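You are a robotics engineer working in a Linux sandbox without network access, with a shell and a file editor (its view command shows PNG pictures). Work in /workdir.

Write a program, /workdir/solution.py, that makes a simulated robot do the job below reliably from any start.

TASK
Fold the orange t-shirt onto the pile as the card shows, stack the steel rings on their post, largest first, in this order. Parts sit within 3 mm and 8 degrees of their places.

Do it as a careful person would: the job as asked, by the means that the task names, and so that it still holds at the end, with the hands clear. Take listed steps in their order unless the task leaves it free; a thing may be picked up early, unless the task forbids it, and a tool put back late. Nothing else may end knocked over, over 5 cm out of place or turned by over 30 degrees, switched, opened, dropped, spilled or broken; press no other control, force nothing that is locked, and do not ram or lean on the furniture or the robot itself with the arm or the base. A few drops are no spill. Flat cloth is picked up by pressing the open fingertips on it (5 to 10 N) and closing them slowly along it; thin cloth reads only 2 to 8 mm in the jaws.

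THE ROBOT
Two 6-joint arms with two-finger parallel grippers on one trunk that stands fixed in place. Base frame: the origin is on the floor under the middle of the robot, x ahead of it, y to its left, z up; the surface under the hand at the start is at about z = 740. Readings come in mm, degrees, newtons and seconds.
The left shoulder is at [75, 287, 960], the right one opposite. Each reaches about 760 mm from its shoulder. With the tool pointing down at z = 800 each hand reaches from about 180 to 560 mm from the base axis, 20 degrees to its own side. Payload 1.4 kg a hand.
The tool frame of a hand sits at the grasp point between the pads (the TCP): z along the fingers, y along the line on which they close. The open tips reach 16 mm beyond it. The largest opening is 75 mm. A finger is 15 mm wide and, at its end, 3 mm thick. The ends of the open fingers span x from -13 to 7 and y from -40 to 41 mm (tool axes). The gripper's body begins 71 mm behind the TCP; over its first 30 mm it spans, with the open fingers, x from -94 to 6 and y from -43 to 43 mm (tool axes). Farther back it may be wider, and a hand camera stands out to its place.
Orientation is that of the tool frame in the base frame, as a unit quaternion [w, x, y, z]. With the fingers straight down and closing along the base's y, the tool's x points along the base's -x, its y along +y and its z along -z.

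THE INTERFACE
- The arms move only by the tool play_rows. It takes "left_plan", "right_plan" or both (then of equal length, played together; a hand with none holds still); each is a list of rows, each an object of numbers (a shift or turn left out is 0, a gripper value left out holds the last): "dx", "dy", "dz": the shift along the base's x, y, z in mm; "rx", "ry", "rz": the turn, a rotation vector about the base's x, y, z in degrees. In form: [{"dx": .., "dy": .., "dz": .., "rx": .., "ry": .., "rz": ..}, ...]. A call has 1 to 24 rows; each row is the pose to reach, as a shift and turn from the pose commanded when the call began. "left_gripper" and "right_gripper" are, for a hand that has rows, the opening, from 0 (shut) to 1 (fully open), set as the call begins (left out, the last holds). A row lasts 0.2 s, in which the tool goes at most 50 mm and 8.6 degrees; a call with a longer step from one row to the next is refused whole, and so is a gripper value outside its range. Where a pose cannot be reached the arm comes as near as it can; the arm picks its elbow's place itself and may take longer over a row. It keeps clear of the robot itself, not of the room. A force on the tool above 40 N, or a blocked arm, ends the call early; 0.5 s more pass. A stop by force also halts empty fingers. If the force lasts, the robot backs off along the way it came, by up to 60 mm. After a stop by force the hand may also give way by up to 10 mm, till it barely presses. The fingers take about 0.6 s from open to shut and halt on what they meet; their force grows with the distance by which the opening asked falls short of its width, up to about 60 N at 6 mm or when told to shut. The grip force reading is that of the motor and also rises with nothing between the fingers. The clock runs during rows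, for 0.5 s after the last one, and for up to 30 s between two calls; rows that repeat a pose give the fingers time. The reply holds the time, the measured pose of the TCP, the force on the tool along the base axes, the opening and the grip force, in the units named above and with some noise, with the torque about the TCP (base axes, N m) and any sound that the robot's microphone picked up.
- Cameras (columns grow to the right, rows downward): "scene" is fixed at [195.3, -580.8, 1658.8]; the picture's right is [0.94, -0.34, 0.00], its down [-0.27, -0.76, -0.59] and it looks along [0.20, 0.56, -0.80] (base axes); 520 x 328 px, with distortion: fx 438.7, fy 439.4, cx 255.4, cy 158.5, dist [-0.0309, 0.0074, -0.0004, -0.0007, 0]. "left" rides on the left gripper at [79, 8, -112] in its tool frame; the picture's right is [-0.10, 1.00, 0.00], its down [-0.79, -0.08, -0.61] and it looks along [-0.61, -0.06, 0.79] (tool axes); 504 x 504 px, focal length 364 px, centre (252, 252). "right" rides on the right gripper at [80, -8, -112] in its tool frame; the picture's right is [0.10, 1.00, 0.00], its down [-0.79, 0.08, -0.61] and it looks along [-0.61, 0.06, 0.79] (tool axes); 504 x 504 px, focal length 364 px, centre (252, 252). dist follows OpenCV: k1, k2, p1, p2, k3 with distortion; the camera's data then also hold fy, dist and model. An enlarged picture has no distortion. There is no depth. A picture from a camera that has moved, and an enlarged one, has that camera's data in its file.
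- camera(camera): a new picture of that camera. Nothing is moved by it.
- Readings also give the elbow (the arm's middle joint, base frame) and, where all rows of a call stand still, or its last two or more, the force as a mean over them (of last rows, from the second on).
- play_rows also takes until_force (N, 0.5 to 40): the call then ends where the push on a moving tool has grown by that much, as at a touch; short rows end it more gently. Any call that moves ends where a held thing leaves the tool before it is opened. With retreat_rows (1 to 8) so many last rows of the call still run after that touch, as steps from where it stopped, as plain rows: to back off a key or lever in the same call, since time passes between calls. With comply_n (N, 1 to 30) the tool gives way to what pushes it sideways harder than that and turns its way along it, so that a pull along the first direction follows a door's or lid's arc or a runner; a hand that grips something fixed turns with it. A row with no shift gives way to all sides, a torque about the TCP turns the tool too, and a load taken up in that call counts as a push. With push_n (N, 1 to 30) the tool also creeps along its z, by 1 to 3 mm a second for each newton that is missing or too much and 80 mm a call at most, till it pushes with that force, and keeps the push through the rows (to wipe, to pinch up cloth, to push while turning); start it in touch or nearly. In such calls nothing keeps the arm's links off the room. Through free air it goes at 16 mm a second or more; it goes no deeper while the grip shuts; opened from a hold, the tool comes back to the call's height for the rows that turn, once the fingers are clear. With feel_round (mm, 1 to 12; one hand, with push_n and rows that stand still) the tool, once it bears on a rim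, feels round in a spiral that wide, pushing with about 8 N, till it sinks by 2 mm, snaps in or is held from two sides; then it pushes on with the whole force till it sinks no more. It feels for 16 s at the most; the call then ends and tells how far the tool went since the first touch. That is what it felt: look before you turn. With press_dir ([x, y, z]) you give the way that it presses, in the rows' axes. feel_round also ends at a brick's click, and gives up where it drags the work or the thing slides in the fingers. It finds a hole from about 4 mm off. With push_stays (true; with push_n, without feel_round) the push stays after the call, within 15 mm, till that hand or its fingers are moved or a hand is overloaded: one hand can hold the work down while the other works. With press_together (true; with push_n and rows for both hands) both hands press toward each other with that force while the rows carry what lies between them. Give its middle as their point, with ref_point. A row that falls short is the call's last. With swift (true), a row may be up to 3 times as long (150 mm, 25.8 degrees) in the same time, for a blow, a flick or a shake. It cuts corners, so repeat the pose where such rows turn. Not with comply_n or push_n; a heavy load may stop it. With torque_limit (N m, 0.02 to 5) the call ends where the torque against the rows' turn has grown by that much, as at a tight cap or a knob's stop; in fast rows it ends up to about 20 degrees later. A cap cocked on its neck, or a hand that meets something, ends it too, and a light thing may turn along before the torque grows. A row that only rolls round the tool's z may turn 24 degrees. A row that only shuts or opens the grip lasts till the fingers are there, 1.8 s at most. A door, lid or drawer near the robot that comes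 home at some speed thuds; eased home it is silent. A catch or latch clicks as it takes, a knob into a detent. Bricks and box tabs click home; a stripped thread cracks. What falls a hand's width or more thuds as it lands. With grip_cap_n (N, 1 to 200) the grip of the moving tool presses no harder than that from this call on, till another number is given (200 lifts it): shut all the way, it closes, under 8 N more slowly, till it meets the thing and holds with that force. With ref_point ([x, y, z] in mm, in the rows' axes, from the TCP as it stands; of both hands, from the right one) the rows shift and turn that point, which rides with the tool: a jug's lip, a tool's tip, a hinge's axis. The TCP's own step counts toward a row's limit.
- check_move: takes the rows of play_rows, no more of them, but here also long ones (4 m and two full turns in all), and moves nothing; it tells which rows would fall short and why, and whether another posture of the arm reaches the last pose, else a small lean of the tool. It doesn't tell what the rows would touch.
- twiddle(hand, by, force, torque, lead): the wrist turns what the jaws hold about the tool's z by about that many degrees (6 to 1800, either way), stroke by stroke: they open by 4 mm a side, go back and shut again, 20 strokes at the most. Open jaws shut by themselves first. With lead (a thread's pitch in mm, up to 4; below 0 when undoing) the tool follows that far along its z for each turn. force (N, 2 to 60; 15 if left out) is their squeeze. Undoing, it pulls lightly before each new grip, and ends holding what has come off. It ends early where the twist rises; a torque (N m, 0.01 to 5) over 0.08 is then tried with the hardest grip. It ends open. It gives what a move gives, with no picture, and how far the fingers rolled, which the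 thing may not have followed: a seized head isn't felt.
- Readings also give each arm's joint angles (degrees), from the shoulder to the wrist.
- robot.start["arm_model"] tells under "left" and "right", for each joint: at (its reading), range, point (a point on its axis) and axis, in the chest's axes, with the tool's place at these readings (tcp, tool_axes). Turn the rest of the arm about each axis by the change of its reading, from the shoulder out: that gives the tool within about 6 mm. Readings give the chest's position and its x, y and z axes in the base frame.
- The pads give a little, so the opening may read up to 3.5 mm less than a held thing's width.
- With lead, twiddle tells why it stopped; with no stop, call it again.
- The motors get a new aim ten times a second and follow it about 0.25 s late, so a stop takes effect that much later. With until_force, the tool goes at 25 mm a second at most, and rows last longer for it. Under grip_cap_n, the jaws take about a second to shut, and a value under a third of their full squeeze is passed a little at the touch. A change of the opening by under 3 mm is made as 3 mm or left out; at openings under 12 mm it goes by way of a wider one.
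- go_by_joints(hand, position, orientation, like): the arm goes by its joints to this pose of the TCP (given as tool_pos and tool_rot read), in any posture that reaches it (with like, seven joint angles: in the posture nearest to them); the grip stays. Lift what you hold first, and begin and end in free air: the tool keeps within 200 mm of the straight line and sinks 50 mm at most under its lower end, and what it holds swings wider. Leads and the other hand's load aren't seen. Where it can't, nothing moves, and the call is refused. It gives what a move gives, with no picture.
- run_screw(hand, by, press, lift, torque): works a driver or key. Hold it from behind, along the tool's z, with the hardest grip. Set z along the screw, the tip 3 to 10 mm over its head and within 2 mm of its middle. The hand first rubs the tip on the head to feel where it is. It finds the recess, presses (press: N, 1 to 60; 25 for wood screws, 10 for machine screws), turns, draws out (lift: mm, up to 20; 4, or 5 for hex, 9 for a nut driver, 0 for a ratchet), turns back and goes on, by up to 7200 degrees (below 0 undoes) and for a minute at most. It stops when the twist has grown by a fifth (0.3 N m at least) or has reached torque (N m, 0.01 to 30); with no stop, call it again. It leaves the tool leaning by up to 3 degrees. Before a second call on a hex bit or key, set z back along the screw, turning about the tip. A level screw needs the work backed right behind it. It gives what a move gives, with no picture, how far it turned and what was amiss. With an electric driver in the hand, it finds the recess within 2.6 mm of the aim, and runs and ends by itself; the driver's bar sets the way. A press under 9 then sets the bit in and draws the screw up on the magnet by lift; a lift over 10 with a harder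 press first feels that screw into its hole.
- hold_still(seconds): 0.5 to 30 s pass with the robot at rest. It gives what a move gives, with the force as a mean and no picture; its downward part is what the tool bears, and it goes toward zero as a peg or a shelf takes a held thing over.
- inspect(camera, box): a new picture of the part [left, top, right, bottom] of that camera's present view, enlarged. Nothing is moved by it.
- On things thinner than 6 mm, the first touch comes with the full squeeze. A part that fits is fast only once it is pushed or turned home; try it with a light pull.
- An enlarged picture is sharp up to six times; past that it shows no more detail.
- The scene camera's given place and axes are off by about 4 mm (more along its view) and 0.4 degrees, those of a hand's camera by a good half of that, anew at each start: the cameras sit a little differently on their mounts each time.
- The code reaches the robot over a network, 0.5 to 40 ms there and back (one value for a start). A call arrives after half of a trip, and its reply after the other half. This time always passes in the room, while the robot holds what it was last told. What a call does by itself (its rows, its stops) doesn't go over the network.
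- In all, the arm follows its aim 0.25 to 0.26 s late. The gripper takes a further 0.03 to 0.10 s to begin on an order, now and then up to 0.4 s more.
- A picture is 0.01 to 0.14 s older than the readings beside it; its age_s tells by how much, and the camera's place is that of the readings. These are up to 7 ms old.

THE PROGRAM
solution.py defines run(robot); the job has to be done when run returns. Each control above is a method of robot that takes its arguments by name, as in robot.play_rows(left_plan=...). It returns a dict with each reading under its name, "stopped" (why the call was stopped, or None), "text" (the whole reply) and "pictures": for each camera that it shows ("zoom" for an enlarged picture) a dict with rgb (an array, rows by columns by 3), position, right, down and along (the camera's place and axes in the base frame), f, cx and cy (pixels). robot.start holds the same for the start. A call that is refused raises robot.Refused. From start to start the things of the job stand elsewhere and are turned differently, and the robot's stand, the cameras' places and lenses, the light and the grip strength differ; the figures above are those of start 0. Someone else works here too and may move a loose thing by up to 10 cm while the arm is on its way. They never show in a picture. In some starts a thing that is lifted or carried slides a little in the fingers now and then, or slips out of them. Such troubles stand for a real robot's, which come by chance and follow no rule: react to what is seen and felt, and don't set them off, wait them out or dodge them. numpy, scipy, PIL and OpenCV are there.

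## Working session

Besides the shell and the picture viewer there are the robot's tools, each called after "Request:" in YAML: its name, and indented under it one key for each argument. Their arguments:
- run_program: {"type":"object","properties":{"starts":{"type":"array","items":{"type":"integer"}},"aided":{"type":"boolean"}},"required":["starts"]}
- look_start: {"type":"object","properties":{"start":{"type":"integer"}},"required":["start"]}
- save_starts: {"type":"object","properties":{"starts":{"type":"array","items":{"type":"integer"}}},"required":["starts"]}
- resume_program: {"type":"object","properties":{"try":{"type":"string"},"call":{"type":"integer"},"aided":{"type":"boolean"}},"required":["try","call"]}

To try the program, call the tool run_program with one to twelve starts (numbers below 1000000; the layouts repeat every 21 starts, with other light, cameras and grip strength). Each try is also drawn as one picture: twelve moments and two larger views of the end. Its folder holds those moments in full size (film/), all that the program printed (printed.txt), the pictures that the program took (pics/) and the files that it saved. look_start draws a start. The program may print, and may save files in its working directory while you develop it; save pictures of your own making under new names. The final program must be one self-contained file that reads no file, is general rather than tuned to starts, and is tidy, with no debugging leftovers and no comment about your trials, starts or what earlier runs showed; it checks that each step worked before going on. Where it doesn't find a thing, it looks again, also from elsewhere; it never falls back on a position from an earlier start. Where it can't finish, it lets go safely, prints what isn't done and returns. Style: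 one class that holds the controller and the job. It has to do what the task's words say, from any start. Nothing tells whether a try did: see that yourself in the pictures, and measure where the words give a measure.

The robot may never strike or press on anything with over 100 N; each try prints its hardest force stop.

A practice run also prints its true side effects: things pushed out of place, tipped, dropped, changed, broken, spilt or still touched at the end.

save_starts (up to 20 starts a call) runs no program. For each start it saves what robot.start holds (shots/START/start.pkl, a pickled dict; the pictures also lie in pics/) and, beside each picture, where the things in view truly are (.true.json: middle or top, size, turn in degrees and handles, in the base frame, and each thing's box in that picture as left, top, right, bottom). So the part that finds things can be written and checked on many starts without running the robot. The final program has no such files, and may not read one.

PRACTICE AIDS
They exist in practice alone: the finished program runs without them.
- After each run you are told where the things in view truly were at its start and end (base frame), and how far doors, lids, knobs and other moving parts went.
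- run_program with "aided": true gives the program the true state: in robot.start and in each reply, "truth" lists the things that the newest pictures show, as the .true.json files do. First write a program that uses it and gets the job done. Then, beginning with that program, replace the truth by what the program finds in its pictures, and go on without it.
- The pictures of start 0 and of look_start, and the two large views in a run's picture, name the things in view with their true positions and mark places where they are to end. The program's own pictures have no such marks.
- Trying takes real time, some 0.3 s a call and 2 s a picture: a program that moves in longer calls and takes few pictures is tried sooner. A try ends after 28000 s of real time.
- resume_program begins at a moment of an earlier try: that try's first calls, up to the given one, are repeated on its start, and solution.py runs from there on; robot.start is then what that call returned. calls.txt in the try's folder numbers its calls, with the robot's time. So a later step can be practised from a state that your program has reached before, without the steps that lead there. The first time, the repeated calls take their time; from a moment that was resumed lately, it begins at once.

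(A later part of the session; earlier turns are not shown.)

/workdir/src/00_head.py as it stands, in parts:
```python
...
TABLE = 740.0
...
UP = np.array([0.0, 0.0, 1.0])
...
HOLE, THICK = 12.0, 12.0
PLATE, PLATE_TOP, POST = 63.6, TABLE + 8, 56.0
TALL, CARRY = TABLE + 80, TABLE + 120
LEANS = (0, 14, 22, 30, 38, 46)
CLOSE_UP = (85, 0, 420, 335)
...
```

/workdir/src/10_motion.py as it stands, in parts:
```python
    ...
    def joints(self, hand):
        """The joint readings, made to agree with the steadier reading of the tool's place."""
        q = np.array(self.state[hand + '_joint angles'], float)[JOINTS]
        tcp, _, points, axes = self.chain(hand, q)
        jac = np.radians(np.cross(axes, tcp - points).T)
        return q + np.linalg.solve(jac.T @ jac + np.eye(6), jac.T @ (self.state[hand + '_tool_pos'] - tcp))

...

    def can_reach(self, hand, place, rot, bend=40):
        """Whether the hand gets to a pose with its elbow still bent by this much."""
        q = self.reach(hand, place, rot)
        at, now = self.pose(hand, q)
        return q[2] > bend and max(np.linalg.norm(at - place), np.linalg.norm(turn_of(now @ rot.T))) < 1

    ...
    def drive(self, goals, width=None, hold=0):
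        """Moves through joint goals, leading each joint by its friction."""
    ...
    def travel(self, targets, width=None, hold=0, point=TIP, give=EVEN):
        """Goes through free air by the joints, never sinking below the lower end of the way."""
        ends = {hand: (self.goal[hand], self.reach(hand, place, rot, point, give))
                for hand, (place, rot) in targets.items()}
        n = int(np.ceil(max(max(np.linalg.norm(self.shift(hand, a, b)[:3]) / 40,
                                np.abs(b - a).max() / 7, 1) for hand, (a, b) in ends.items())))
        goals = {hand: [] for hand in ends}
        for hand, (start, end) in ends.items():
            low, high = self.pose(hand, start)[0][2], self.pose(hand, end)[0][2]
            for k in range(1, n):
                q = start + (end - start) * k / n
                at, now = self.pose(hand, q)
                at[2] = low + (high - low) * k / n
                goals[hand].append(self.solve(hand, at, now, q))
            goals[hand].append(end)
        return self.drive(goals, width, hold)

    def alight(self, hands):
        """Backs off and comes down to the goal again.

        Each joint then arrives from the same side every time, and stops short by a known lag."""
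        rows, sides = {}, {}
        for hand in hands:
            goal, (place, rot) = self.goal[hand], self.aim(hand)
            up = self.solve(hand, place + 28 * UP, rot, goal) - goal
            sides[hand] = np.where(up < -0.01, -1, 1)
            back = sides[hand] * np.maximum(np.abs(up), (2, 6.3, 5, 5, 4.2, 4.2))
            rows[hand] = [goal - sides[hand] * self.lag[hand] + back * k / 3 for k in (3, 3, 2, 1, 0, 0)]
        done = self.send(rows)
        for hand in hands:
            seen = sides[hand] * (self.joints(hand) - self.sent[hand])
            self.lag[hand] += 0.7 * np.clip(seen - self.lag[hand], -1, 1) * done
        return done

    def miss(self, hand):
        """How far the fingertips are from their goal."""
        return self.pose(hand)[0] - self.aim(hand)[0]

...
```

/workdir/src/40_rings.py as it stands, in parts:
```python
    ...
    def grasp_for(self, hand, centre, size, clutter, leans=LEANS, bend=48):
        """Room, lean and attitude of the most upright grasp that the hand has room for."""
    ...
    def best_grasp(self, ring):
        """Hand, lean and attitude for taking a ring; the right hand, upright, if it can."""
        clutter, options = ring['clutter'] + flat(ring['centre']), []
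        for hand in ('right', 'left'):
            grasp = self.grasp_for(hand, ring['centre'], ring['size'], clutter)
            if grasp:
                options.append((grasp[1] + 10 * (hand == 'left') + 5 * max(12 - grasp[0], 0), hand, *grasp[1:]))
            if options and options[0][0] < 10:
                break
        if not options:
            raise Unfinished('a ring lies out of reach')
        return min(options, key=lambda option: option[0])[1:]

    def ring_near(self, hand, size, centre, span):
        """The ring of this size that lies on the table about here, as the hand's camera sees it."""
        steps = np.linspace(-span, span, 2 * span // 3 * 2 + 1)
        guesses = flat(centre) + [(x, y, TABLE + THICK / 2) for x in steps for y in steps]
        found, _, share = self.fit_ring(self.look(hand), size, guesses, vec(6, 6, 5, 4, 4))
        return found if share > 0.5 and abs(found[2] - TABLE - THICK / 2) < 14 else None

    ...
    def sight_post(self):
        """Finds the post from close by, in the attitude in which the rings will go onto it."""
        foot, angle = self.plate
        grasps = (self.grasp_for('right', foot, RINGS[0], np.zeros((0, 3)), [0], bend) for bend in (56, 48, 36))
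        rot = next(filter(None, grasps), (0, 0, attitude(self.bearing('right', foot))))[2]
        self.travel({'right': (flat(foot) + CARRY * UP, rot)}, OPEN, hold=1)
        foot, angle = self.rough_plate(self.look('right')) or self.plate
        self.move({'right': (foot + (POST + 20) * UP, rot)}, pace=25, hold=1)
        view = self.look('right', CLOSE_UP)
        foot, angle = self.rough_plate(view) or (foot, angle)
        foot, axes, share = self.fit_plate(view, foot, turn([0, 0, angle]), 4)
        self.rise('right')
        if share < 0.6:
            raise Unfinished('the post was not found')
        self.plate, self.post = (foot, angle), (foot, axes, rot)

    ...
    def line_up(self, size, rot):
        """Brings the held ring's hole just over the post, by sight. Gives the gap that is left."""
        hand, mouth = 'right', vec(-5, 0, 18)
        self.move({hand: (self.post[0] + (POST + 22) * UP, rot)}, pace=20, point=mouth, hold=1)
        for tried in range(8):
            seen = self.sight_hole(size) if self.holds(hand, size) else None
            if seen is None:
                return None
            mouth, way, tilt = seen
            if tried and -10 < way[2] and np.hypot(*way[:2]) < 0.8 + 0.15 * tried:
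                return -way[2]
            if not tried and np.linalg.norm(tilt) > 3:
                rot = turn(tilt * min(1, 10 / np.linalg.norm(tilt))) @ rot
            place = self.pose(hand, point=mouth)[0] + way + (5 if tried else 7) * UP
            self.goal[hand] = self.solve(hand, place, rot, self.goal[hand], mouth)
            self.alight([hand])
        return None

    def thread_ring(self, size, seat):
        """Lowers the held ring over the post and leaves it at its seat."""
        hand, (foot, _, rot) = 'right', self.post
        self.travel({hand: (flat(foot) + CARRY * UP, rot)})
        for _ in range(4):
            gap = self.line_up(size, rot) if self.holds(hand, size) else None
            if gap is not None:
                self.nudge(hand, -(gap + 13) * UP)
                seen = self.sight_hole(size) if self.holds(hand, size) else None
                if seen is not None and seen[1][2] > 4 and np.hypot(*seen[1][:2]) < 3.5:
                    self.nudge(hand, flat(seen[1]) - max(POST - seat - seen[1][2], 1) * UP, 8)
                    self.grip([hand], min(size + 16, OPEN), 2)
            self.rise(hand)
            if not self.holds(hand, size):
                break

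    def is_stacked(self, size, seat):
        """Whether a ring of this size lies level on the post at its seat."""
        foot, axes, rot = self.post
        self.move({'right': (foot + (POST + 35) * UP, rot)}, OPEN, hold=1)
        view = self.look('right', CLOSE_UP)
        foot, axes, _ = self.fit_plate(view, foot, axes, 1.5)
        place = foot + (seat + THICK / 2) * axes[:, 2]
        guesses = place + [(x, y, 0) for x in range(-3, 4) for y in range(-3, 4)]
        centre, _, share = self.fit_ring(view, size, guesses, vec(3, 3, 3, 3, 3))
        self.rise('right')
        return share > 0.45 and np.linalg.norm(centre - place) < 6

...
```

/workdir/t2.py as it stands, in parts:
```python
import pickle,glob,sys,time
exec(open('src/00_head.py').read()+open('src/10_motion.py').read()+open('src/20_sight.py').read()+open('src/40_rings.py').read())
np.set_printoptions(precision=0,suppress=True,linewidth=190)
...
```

```bash
cd /workdir; python3 - <<'EOF'
p='src/10_motion.py'; s=open(p).read()
s=s.replace('''            goals[hand].append(end)
        return self.drive(goals, width, hold)
''','''            goals[hand].append(end)
        self.drive(goals, width, hold)
        astray = [hand for hand in ends if np.linalg.norm(self.miss(hand)) > 12]
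        for hand in astray:
            self.sent[hand] = self.sent[hand] - self.goal[hand] + self.joints(hand)
        if astray:
            self.drive({hand: [self.goal[hand]] for hand in astray}, hold=hold)
''')
s=s.replace("self.lag[hand] += 0.7 * np.clip(seen - self.lag[hand], -1, 1) * done","self.lag[hand] += 0.7 * np.clip(seen - self.lag[hand], -0.8, 0.8) * done")
s=s.replace("def can_reach(self, hand, place, rot, bend=40)","def can_reach(self, hand, place, rot, bend=36)")
open(p,'w').write(s)
p='src/00_head.py'; s=open(p).read()
s=s.replace("63.6, TABLE + 8, 56.0","63.6, TABLE + 8, 63.5").replace("30, 38, 46)","30, 38, 46, 52)")
open(p,'w').write(s)
p='src/40_rings.py'; s=open(p).read()
s=s.replace("< 14 else None","< 26 else None")
s=s.replace('''            grasp = self.grasp_for(hand, ring['centre'], ring['size'], clutter)
''','''            grasp = (self.grasp_for(hand, ring['centre'], ring['size'], clutter)
                     or self.grasp_for(hand, ring['centre'], ring['size'], clutter, LEANS[-2:], 36))
''')
s=s.replace("self.post[0] + (POST + 22) * UP","self.post[0] + (POST + 18) * UP")
s=s.replace("if tried and -10 < way[2] and np.hypot(*way[:2]) < 0.8 + 0.15 * tried:","if tried and -11 < way[2] and np.hypot(*way[:2]) < 1 + 0.15 * tried:")
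s=s.replace("(5 if tried else 7) * UP","(6 if tried else 8) * UP")
s=s.replace("-(gap + 13) * UP","-(gap + 18) * UP").replace("seen[1][2] > 4 and","seen[1][2] > 7 and")
s=s.replace("foot + (POST + 20) * UP, rot","foot + (POST + 14) * UP, rot").replace("foot + (POST + 35) * UP","foot + (POST + 28) * UP")
open(p,'w').write(s)
EOF
cat dev/x.py dev/y.py dev/e8.py dev/vis.py
```

```text
H='left'; L=('left',); RR=('right',); Z3=np.zeros(3)
class X(Dev):
    def W(s,u,v,z): o,U,V=s.fr; return o+u*U+v*V+A(0,0,z)
    def uv(s,p): o,U,V=s.fr; return A((p-o)@U,(p-o)@V)
    def shirt(s): return s.truth('orange t-shirt')
    def overview(s,name):
        if s.ov is None: s.fr0=s.fr; s.ovp=A(s.W(225,0,0)[0]-50,s.W(225,0,0)[1]+25,1045)
        R=rv([0,-10,0])@attitude(90,0,-20)
        s.travel({H:(s.ovp,R)},0,hold=1,point=Z3); s.settle(L,2,2); pic=s.cam(H)
        if s.ov is None: s.ov=calib(pic,s.tcp(H),s.fr)
        im=rect(fixed(pic,s.tcp(H),s.ov),s.fr,z=748); raw=im.copy()
        for v in (-90,90): im[::4,200-v]=(0,0,255)
        for u in (0,225,450): im[480-u,::4]=(0,0,255)
        t=s.shirt(); cv2.putText(im,f"top {t['top_z']-740:.0f}",(5,500),0,.9,(0,0,255),2)
        save(name+'.png',im)
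        print(name,[(*s.uv(c).astype(int).tolist(),int(c[2]-740)) for c in np.array(t['own_corners']+[t['neck']])],'top',t['top_z']-740)
        f=cv2.GaussianBlur(raw.astype(np.float32),(0,0),1); m=((f[...,0]-f[...,2])/(f[...,0]+10)>.42)&(f[...,0]>60)
        m=cv2.morphologyEx(m.astype(np.uint8),cv2.MORPH_OPEN,np.ones((7,7)))
        y,x=np.nonzero(m); return np.c_[480-y,200-x].astype(float)
    def reframe(s):
        t=s.shirt(); Q=np.array([t['own_corners'][1],t['own_corners'][2],t['neck']])[:,:2]; P=A((0,166.5),(346,252),(434,0))
        p,q=(P-P.mean(0))@[1,1j],(Q-Q.mean(0))@[1,1j]; r=(q*p.conj()).sum(); r/=abs(r); o=Q.mean(0)@[1,1j]-r*(P.mean(0)@[1,1j])
        s.fr=A(o.real,o.imag,0),A(r.real,r.imag,0),A(-r.imag,r.real,0)
    def peek(s,name,c='right'):
        pic=s.cam(c); save(name+'.png',pic['rgb'])
    def edge_off(s,h,mid,n,half=45,z=743):
        pic=s.cam(h); P=back(pic,edge(pic['rgb']),z)-mid; d=P@n; a=P@A(-n[1],n[0],0)
        k=(np.abs(d)<22)&(np.abs(a)<half); r=float(np.median(d[k])) if k.sum()>20 else 0.
        print('edge',k.sum(),round(r,1)); return r
    def flap(s,sg,f=.5,w=40,rim=4,hk=.5,du=0,bulge=0,e=91,t1=35,zr=13,sweep=0,sz=13,st=None,ro=25,tag=''):
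        U,V=s.fr[1:]; yaw=heading(U); az0=29
        def att(k): return rv(U*sg*t1*k)@attitude(yaw+sg*az0*(1-2*k))
        n=sg*V*.875-U*.484; c=A(249,205)+f*A(94,52); u,g=c-(w+rim)*A(-.484,.875)
        tip=s.W(u,sg*g,741)+n*w/2; R=att(0)
        s.travel({H:(tip+70*UP,R)},w,give=LEVEL); s.move({H:(tip+25*UP,R)},pace=20,hold=1,give=LEVEL); s.settle(L,2,1)
        d=s.edge_off(H,s.W(296,sg*231,0),n); tip=tip+d*n
        s.move({H:(tip-9*UP,R)},pace=8,hold=1,give=LEVEL); s.log('press')
        s.follow({H:[(tip-9*UP-n*w/2*k/3,R) for k in (1,2,3,3)]},0,give=LEVEL); s.log('shut')
        u1,g1=u+du,2*e-g+3; r=(g-g1)/2; N=max(10,int(r/7)); pa=[]
        for k in range(1,N+1):
            a=np.pi*k/N; q=(1-np.cos(a))/2
            pa.append((s.W(u+(u1-u)*q-bulge*np.sin(a)**2,sg*(g+(g1-g)*q),742+(zr-2)*q+hk*r*np.sin(a))+d*n*(1-q),att(k/N)))
        s.follow({H:pa}); s.log('laid')
        s.grip(L,ro); p=s.aim(H)[0]; m=-(sg*V*.875+U*.484)
        if sweep:
            R=att(1) if st is None else rv(U*sg*(st-t1))@att(1); p[2]=740+sz
            s.move({H:(p+m*15,R)},pace=12); s.move({H:(p+m*sweep,R)},pace=14)
        else: s.move_by(L,m*25+6*UP,pace=15)
        s.move_by(L,m*15+55*UP,pace=25)
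BOTH=('left','right'); SG={'left':1,'right':-1}
BASE=(A(0,0,0),A(1,0,0),A(0,1,0))
def dirs(yaw): R=rv([0,0,yaw]); return R[:,0],R[:,1]
def quad(P,yaw0=0):
    (cx,cy),(a,b),th=cv2.minAreaRect(P.astype(np.float32)); th=(th-yaw0+45)%90-45+yaw0
    U,V=[d[:2] for d in dirs(th)]; Q=np.c_[P@U,P@V]; lo,hi=Q.min(0),Q.max(0); m=(lo+hi)/2; Q-=m; h=(hi-lo)/2; ln={}
    for ax in (0,1):
        for sg in (-1,1):
            k=(sg*Q[:,ax]>h[ax]-45)&(np.abs(Q[:,1-ax])<h[1-ax]-32); t,d=Q[k,1-ax],Q[k,ax]
            ln[ax,sg]=least_squares(lambda x:x[0]+x[1]*t/100-d,[sg*h[ax],0],loss='soft_l1',f_scale=2).x if k.sum()>15 else A(sg*h[ax],0)
    cu,cv=(ln[0,1][0]+ln[0,-1][0])/2,(ln[1,1][0]+ln[1,-1][0])/2
    c=(m[0]+cu)*U+(m[1]+cv)*V
    r=dict(c=A(*c,0),yaw=th+np.degrees((ln[1,1][1]+ln[1,-1][1])/200),L=ln[0,1][0]-ln[0,-1][0],W=ln[1,1][0]-ln[1,-1][0],taper=ln[1,1][1]-ln[1,-1][1],near=th-np.degrees(ln[0,-1][1]/100),far=th-np.degrees(ln[0,1][1]/100),full=2*h)
    print('quad',{k:np.round(v,1).tolist() for k,v in r.items()}); return r
class Y(X):
    def overview(s,name,z=748):
        if s.ov is None: s.ovp=A(375,(s.W(225,0,0)[1]+270)/2,1045)
        R=rv([0,-10,0])@attitude(90,0,-30)
        s.travel({H:(s.ovp,R)},0,hold=1,point=Z3); s.settle(L,2,2); pic=s.cam(H)
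        if s.ov is None: s.ov=calib(pic,s.tcp(H),s.fr)
        pic=fixed(pic,s.tcp(H),s.ov); im=rect(pic,BASE,z=z,ur=(150,710),vr=(40,440))
        t=s.shirt(); cv2.putText(im,f"top {t['top_z']-740:.0f}",(5,550),0,.9,(0,0,255),2); save(name+'.png',im)
        print(name,np.array(t['own_corners']+[t['neck']]).astype(int).tolist(),'top',t['top_z']-740)
        P=back(pic,edge(pic['rgb']),z)[:,:2]; return P[(P[:,1]>40)&(P[:,0]>140)&(P[:,0]<720)]
    def two(s,h,yaw,t=0,p=22): return rv([0,0,yaw])@rv([0,t,0])@attitude(-90*SG[h],0,p)
    def pair(s,c,yaw,half,t=0,p=22):
        V=dirs(yaw)[1]; return {h:(c+SG[h]*half*V,s.two(h,yaw,t,p)) for h in BOTH}
    def path(s,poses,width=None,**o): return s.follow({h:[p[h] for p in poses] for h in BOTH},width,**o)
    def logs(s,tag): s.log(tag); s.log(tag,'right')
    def park(s): s.travel({'right':(A(270,-150,950),s.two('right',0))})
    def shove(s,c,way,spin,z=745,axis=0):
        b=heading(c-A(60,300,0)); y0=axis if axis is not None else b-spin/2
        s.travel({H:(c+830*UP,attitude(y0))},75); s.move({H:(c+z*UP,None)},pace=15,hold=1); s.log('on')
        for i,(p,a) in enumerate(zip(way,spin*np.ones(len(way)))):
            pa=[]; p0,R0=s.aim(H); left=spin if i==0 else 0; n=int(max(abs(left)/7,np.linalg.norm(p[:2]-p0[:2])/14,1))+1
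            s.follow({H:[(p0+(p+z*UP-p0)*k/n,rv([0,0,left*k/n])@R0) for k in range(1,n+1)]}); s.log('shoved')
        s.move_by(L,80*UP,pace=25)
    def pinch2(s,c,yaw,half,w,z,t=0,p=22,keep=0):
        U=dirs(yaw)[0]; up=s.pair(c+830*UP,yaw,half,t,p)
        s.travel({H:up[H]},w); s.travel({'right':up['right']},w)
        s.move(s.pair(c+782*UP,yaw,half,t,p),pace=20,hold=1,give=LEVEL); s.settle(BOTH,2,1); s.logs('hover')
        s.move(s.pair(c+z*UP,yaw,half,t,p),pace=9,hold=1,give=LEVEL); s.logs('press')
        s.path([s.pair(c+z*UP+U*keep*w/2*k/3,yaw,half,t,p) for k in (1,2,3,3)],0,give=LEVEL); s.logs('shut')
        return c+U*keep*w/2
    def hem2(s,q,w=36,half=66,h=220,short=25,zr=22,drag=None):
        U,V=dirs(q['yaw']); yaw=q['yaw']; hem=q['c']-U*q['L']/2; tips=q['full'][0]
        c=s.pinch2(hem+U*(3+w/2),yaw,half,w,735)
        n0=A(*s.shirt()['neck'])
        s.path([s.pair(c+U*10*k/9+(741+h*k/9)*UP,yaw,half) for k in range(1,10)]); s.logs('up')
        save('h0.png',s.zoom((0,0,520,328))['rgb']); n1=A(*s.shirt()['neck']); print('drag',n1-n0)
        end=(n1-c)@U+16-short-(3+w/2)*0-20; Lh=(tips-short)/2-(3+w/2)-4; sp=end-Lh
        pa=[s.pair(c+U*(10+(sp-10)*k/4)+(741+h+(Lh-15-h)*k/4)*UP,yaw,half) for k in (1,2,3,4)]
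        pa+=[s.pair(c+U*(sp+Lh*np.sin(a))+(740+zr+(Lh-14-zr)*np.cos(a)**1.3)*UP,yaw,half) for a in np.linspace(0,1.57,14)[1:]]
        s.path(pa); s.logs('laid')
        s.grip(BOTH,50); s.move_by(BOTH,U*15+15*UP,pace=15); s.move_by(BOTH,-U*10+70*UP,pace=25); s.park()
    def turnover(s,q,w=40,out=5,z=738,t=0,p=22,half=58,off=.2,zl=18,dn=18,tl=0,ro=70):
        yaw=q['yaw']; U,V=dirs(yaw); sp=q['c']+U*q['L']/2
        c=s.pinch2(sp+U*(out-w/2),yaw,half,w,z,t,p); pc,py=s.pile; PU=dirs(py)[0]; Lh=q['full'][0]
        s.path([s.pair(c-U*50*(k/12)**2+(745+295*k/12)*UP,yaw,half,t*(1-k/12),p+(22-p)*k/12) for k in range(1,13)]); s.logs('hang')
        far=pc+PU*114.5; c1=c-U*50
        s.path([s.pair(c1+(far-c1)*k/14+1040*UP,yaw+(py-yaw)*k/14,half) for k in range(1,15)],hold=2); s.logs('over')
        save('t0.png',s.zoom((0,0,520,328))['rgb']); print('hanging',s.shirt())
        x0,x1=22,-229+dn; top=782+Lh-12
        pa=[s.pair(far+PU*x0+(top+8)*UP,py,half)]
        pa+=[s.pair(far+PU*(x0+(x1-x0)*min(1,f+off*np.sin(np.pi*f)))+(782+zl+(top-782-zl)*(1-f))*UP,py,half,tl*f) for f in np.linspace(0,1,17)[1:]]
        s.path(pa,hold=1); s.logs('laid')
        s.grip(BOTH,ro,2); s.move_by(BOTH,25*UP,pace=12); s.move_by(BOTH,PU*20+70*UP,pace=25); s.logs('off')
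        s.travel({H:(A(300,200,950),s.two(H,0))})
    def result(s,name):
        pc,py=s.pile; U,V=dirs(py)
        s.travel({'right':(A(pc[0]-25,pc[1]-70,1010),attitude(-90,0,-30))},0,hold=1,point=Z3); pic=s.cam('right')
        t=s.shirt(); im=rect(pic,(pc,U,V),z=795,ur=(-170,170),vr=(-170,170))
        cv2.putText(im,f"top {t['top_z']-782:.0f}",(5,330),0,.8,(0,0,255),2); save(name+'.png',im)
        print(name,[(int((c-pc)@U),int((c-pc)@V),int(c[2]-782)) for c in np.array(t['own_corners']+[t['neck']])],t)
    def side(s,name):
        pc,py=s.pile
        s.travel({H:(A(pc[0]-10,pc[1]+260,850),attitude(-90,0,32))},0,hold=1,point=Z3); save(name+'.png',s.cam(H)['rgb'])
SIDES=[dict(bulge=0,e=96),dict(bulge=20,e=98),dict(bulge=20,e=98,du=8),dict(bulge=0,e=96,du=-8,hk=.4)]
HEM=[dict(),dict(w=44,half=70),dict(w=28,h=250)]
TURN=[dict(),dict(out=-4,w=36),dict(out=8,w=52,t=12,p=30),dict(z=746,off=.1),dict(out=-4,w=50,z=744,off=.28),dict(out=10,w=40,z=734,zl=28)]
def run(robot):
    quiet(); b=Y(robot); b.fr=frame(b.shirt()); b.ov=None; k=startno()//21%12
    va=dict(dict(w=32,rim=2,t1=60,hk=.45),**SIDES[k%4]); print(va,HEM[k%3],TURN[k//2])
    b.travel({'right':(A(270,-240,1010),attitude(-90,0,-30))},0,point=Z3); b.cam('right')
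    t=max([t for t in b.state['truth']+robot.start['truth'] if t['name'].startswith('folded')],key=lambda t:t['centre'][2]); b.pile=(A(*t['centre'][:2],0),t['yaw']+90); print(t)
    b.travel({'right':(A(250,-330,1000),attitude(0))},0)
    b.overview('o0'); b.flap(-1,**va); b.overview('o1'); b.reframe(); b.flap(1,**va); q=quad(b.overview('o2')); b.check('sides')
    b.park(); yc=min(180,q['c'][1]); b.shove(q['c'],[A(240+q['L']/2,yc,0)],-q['yaw'],axis=-90+q['yaw']); q=quad(b.overview('o3')); b.check('slid')
    b.hem2(q,**HEM[k%3]); q=quad(b.overview('o4',753)); b.check('hem')
    b.shove(q['c'],[A(350,230,0),A(310,180,0)],(180 if k%2 else -180)-q['yaw'],z=(745,750)[k//2%2],axis=None); q=quad(b.overview('o5',753)); b.check('spun')
    b.turnover(q,**TURN[k//2]); b.result('o6'); b.side('o7')
from scipy.optimize import least_squares
import pickle
HALF=np.array([[0,0],[0,166.5],[265,166.5],[249,205],[343,257],[411,144],[438,68],[450,54],[440,36],[435,18],[434,0]],float)
OUT=np.vstack([HALF,(HALF*[1,-1])[-2:0:-1]])
def sd(P,Q):
    a=Q; b=np.roll(Q,-1,0); e=b-a
    d=P[:,None]-a; t=np.clip((d*e).sum(-1)/(e*e).sum(-1),0,1); r=d-t[...,None]*e
    D=np.linalg.norm(r,axis=-1); i=D.argmin(1); k=np.arange(len(P))
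    return D[k,i]*np.sign(e[i,0]*r[k,i,1]-e[i,1]*r[k,i,0])
def edge(rgb):
    f=cv2.GaussianBlur(rgb.astype(np.float32),(0,0),.8); r,g,b=f.transpose(2,0,1)
    s=(r-b)/(r+10); m=(s>.42)&(r>70)&(g<.72*r)
    tab=(s<.3)&(f.min(2)>75)
    m=cv2.morphologyEx(m.astype(np.uint8),cv2.MORPH_OPEN,np.ones((3,3)))
    e=(m>0)&(cv2.erode(m,np.array([[0,1,0],[1,1,1],[0,1,0]],np.uint8))==0)&(cv2.dilate(cv2.erode(tab.astype(np.uint8),np.ones((3,3))),np.ones((11,11)))>0)
    e[:3]=e[-3:]=0;e[:,:3]=e[:,-3:]=0
    y,x=np.nonzero(e); return np.c_[x,y]+.5
def back(pic,uv,z):
    M=np.c_[pic['right'],pic['down'],pic['along']]; c=pic['position']
    d=np.c_[(uv[:,0]-pic['cx'])/pic['f'],(uv[:,1]-pic['cy'])/pic['f'],np.ones(len(uv))]@M.T
    return c+d*((z-c[2])/d[:,2])[:,None]
def fixed(pic,tcp,x):
    R=rv(x[3:]); return dict(pic,position=tcp+x[:3]+R@(pic['position']-tcp),right=R@pic['right'],down=R@pic['down'],along=R@pic['along'])
def calib(pic,tcp,fr):
    o,u,v=fr; uv=edge(pic['rgb']); P=back(pic,uv,743.5)-o
    uv=uv[(np.abs(sd(np.c_[P@u,P@v],OUT))<70)&((P@v>-215)|(P@u>230))]; uv=uv[np.linspace(0,len(uv)-1,300).astype(int)]
    def f(x):
        P=back(fixed(pic,tcp,x),uv,743.5)-o
        return np.r_[sd(np.c_[P@u,P@v],OUT),x[:3]/3,x[3:]/3]
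    r=least_squares(f,np.zeros(6),loss='soft_l1',f_scale=5); r=least_squares(f,r.x,loss='cauchy',f_scale=1.5)
    print('calib',r.x,np.median(np.abs(r.fun)).round(2)); return r.x
def frame(t):
    C=np.array(t['own_corners']); o=(C[0]+C[1])/2; u=unit((np.array(t['neck'])-o)*[1,1,0]); o[2]=0; return o,u,A(-u[1],u[0],0)
def rect(pic,fr,z=745,res=1,ur=(-30,480),vr=(-200,200)):
    o,u,v=fr
    U,V=np.meshgrid(np.arange(ur[1],ur[0],-res),np.arange(vr[1],vr[0],-res),indexing='ij')
    P=o+U[...,None]*u+V[...,None]*v; P[...,2]=z
    m=proj(pic,P.reshape(-1,3)).reshape(*U.shape,2).astype(np.float32)-.5
    return cv2.remap(pic['rgb'],m[...,0],m[...,1],cv2.INTER_CUBIC)
```

```bash
cd /workdir; cat grid.py; ls runs | grep 011; ls runs/011_start30; python3 grid.py 011 o2,o4,o5 6 0.45
```

```text
import sys,glob,cv2,numpy as np,re
# grid.py runprefix names(,) cols scale
ds=sorted(glob.glob(f'runs/{sys.argv[1]}*'),key=lambda d:(d.split('_')[0],int(re.search(r'start(\d+)',d).group(1)))); ims=[]; sc=float(sys.argv[4]); cols=int(sys.argv[3])
for d in ds:
    for n in sys.argv[2].split(','):
        for f in sorted(glob.glob(f'{d}/{n}.png')):
            im=cv2.resize(cv2.imread(f),None,fx=sc,fy=sc,interpolation=cv2.INTER_AREA)
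            cv2.putText(im,d[5:].replace('start','')+' '+f.split('/')[-1][:-4],(3,14),0,.45,(0,255,0),1); ims.append(im)
H=max(i.shape[0] for i in ims); W=max(i.shape[1] for i in ims)
ims=[np.pad(i,((0,H-i.shape[0]),(0,W-i.shape[1]),(0,0))) for i in ims]
while len(ims)%cols: ims.append(ims[0]*0)
cv2.imwrite('pics/m.png',np.vstack([np.hstack(ims[i:i+cols]) for i in range(0,len(ims),cols)]))
011_start0
011_start116
011_start133
011_start163
011_start187
011_start191
011_start214
011_start249
011_start30
011_start47
011_start76
011_start98
calls.txt
ck_hem.pkl
ck_sides.pkl
ck_slid.pkl
ck_spun.pkl
film
film.png
h0.png
log.txt
o0.png
o1.png
o2.png
o3.png
o4.png
o5.png
o6.png
o7.png
pics
printed.txt
solution.py
t0.png
```

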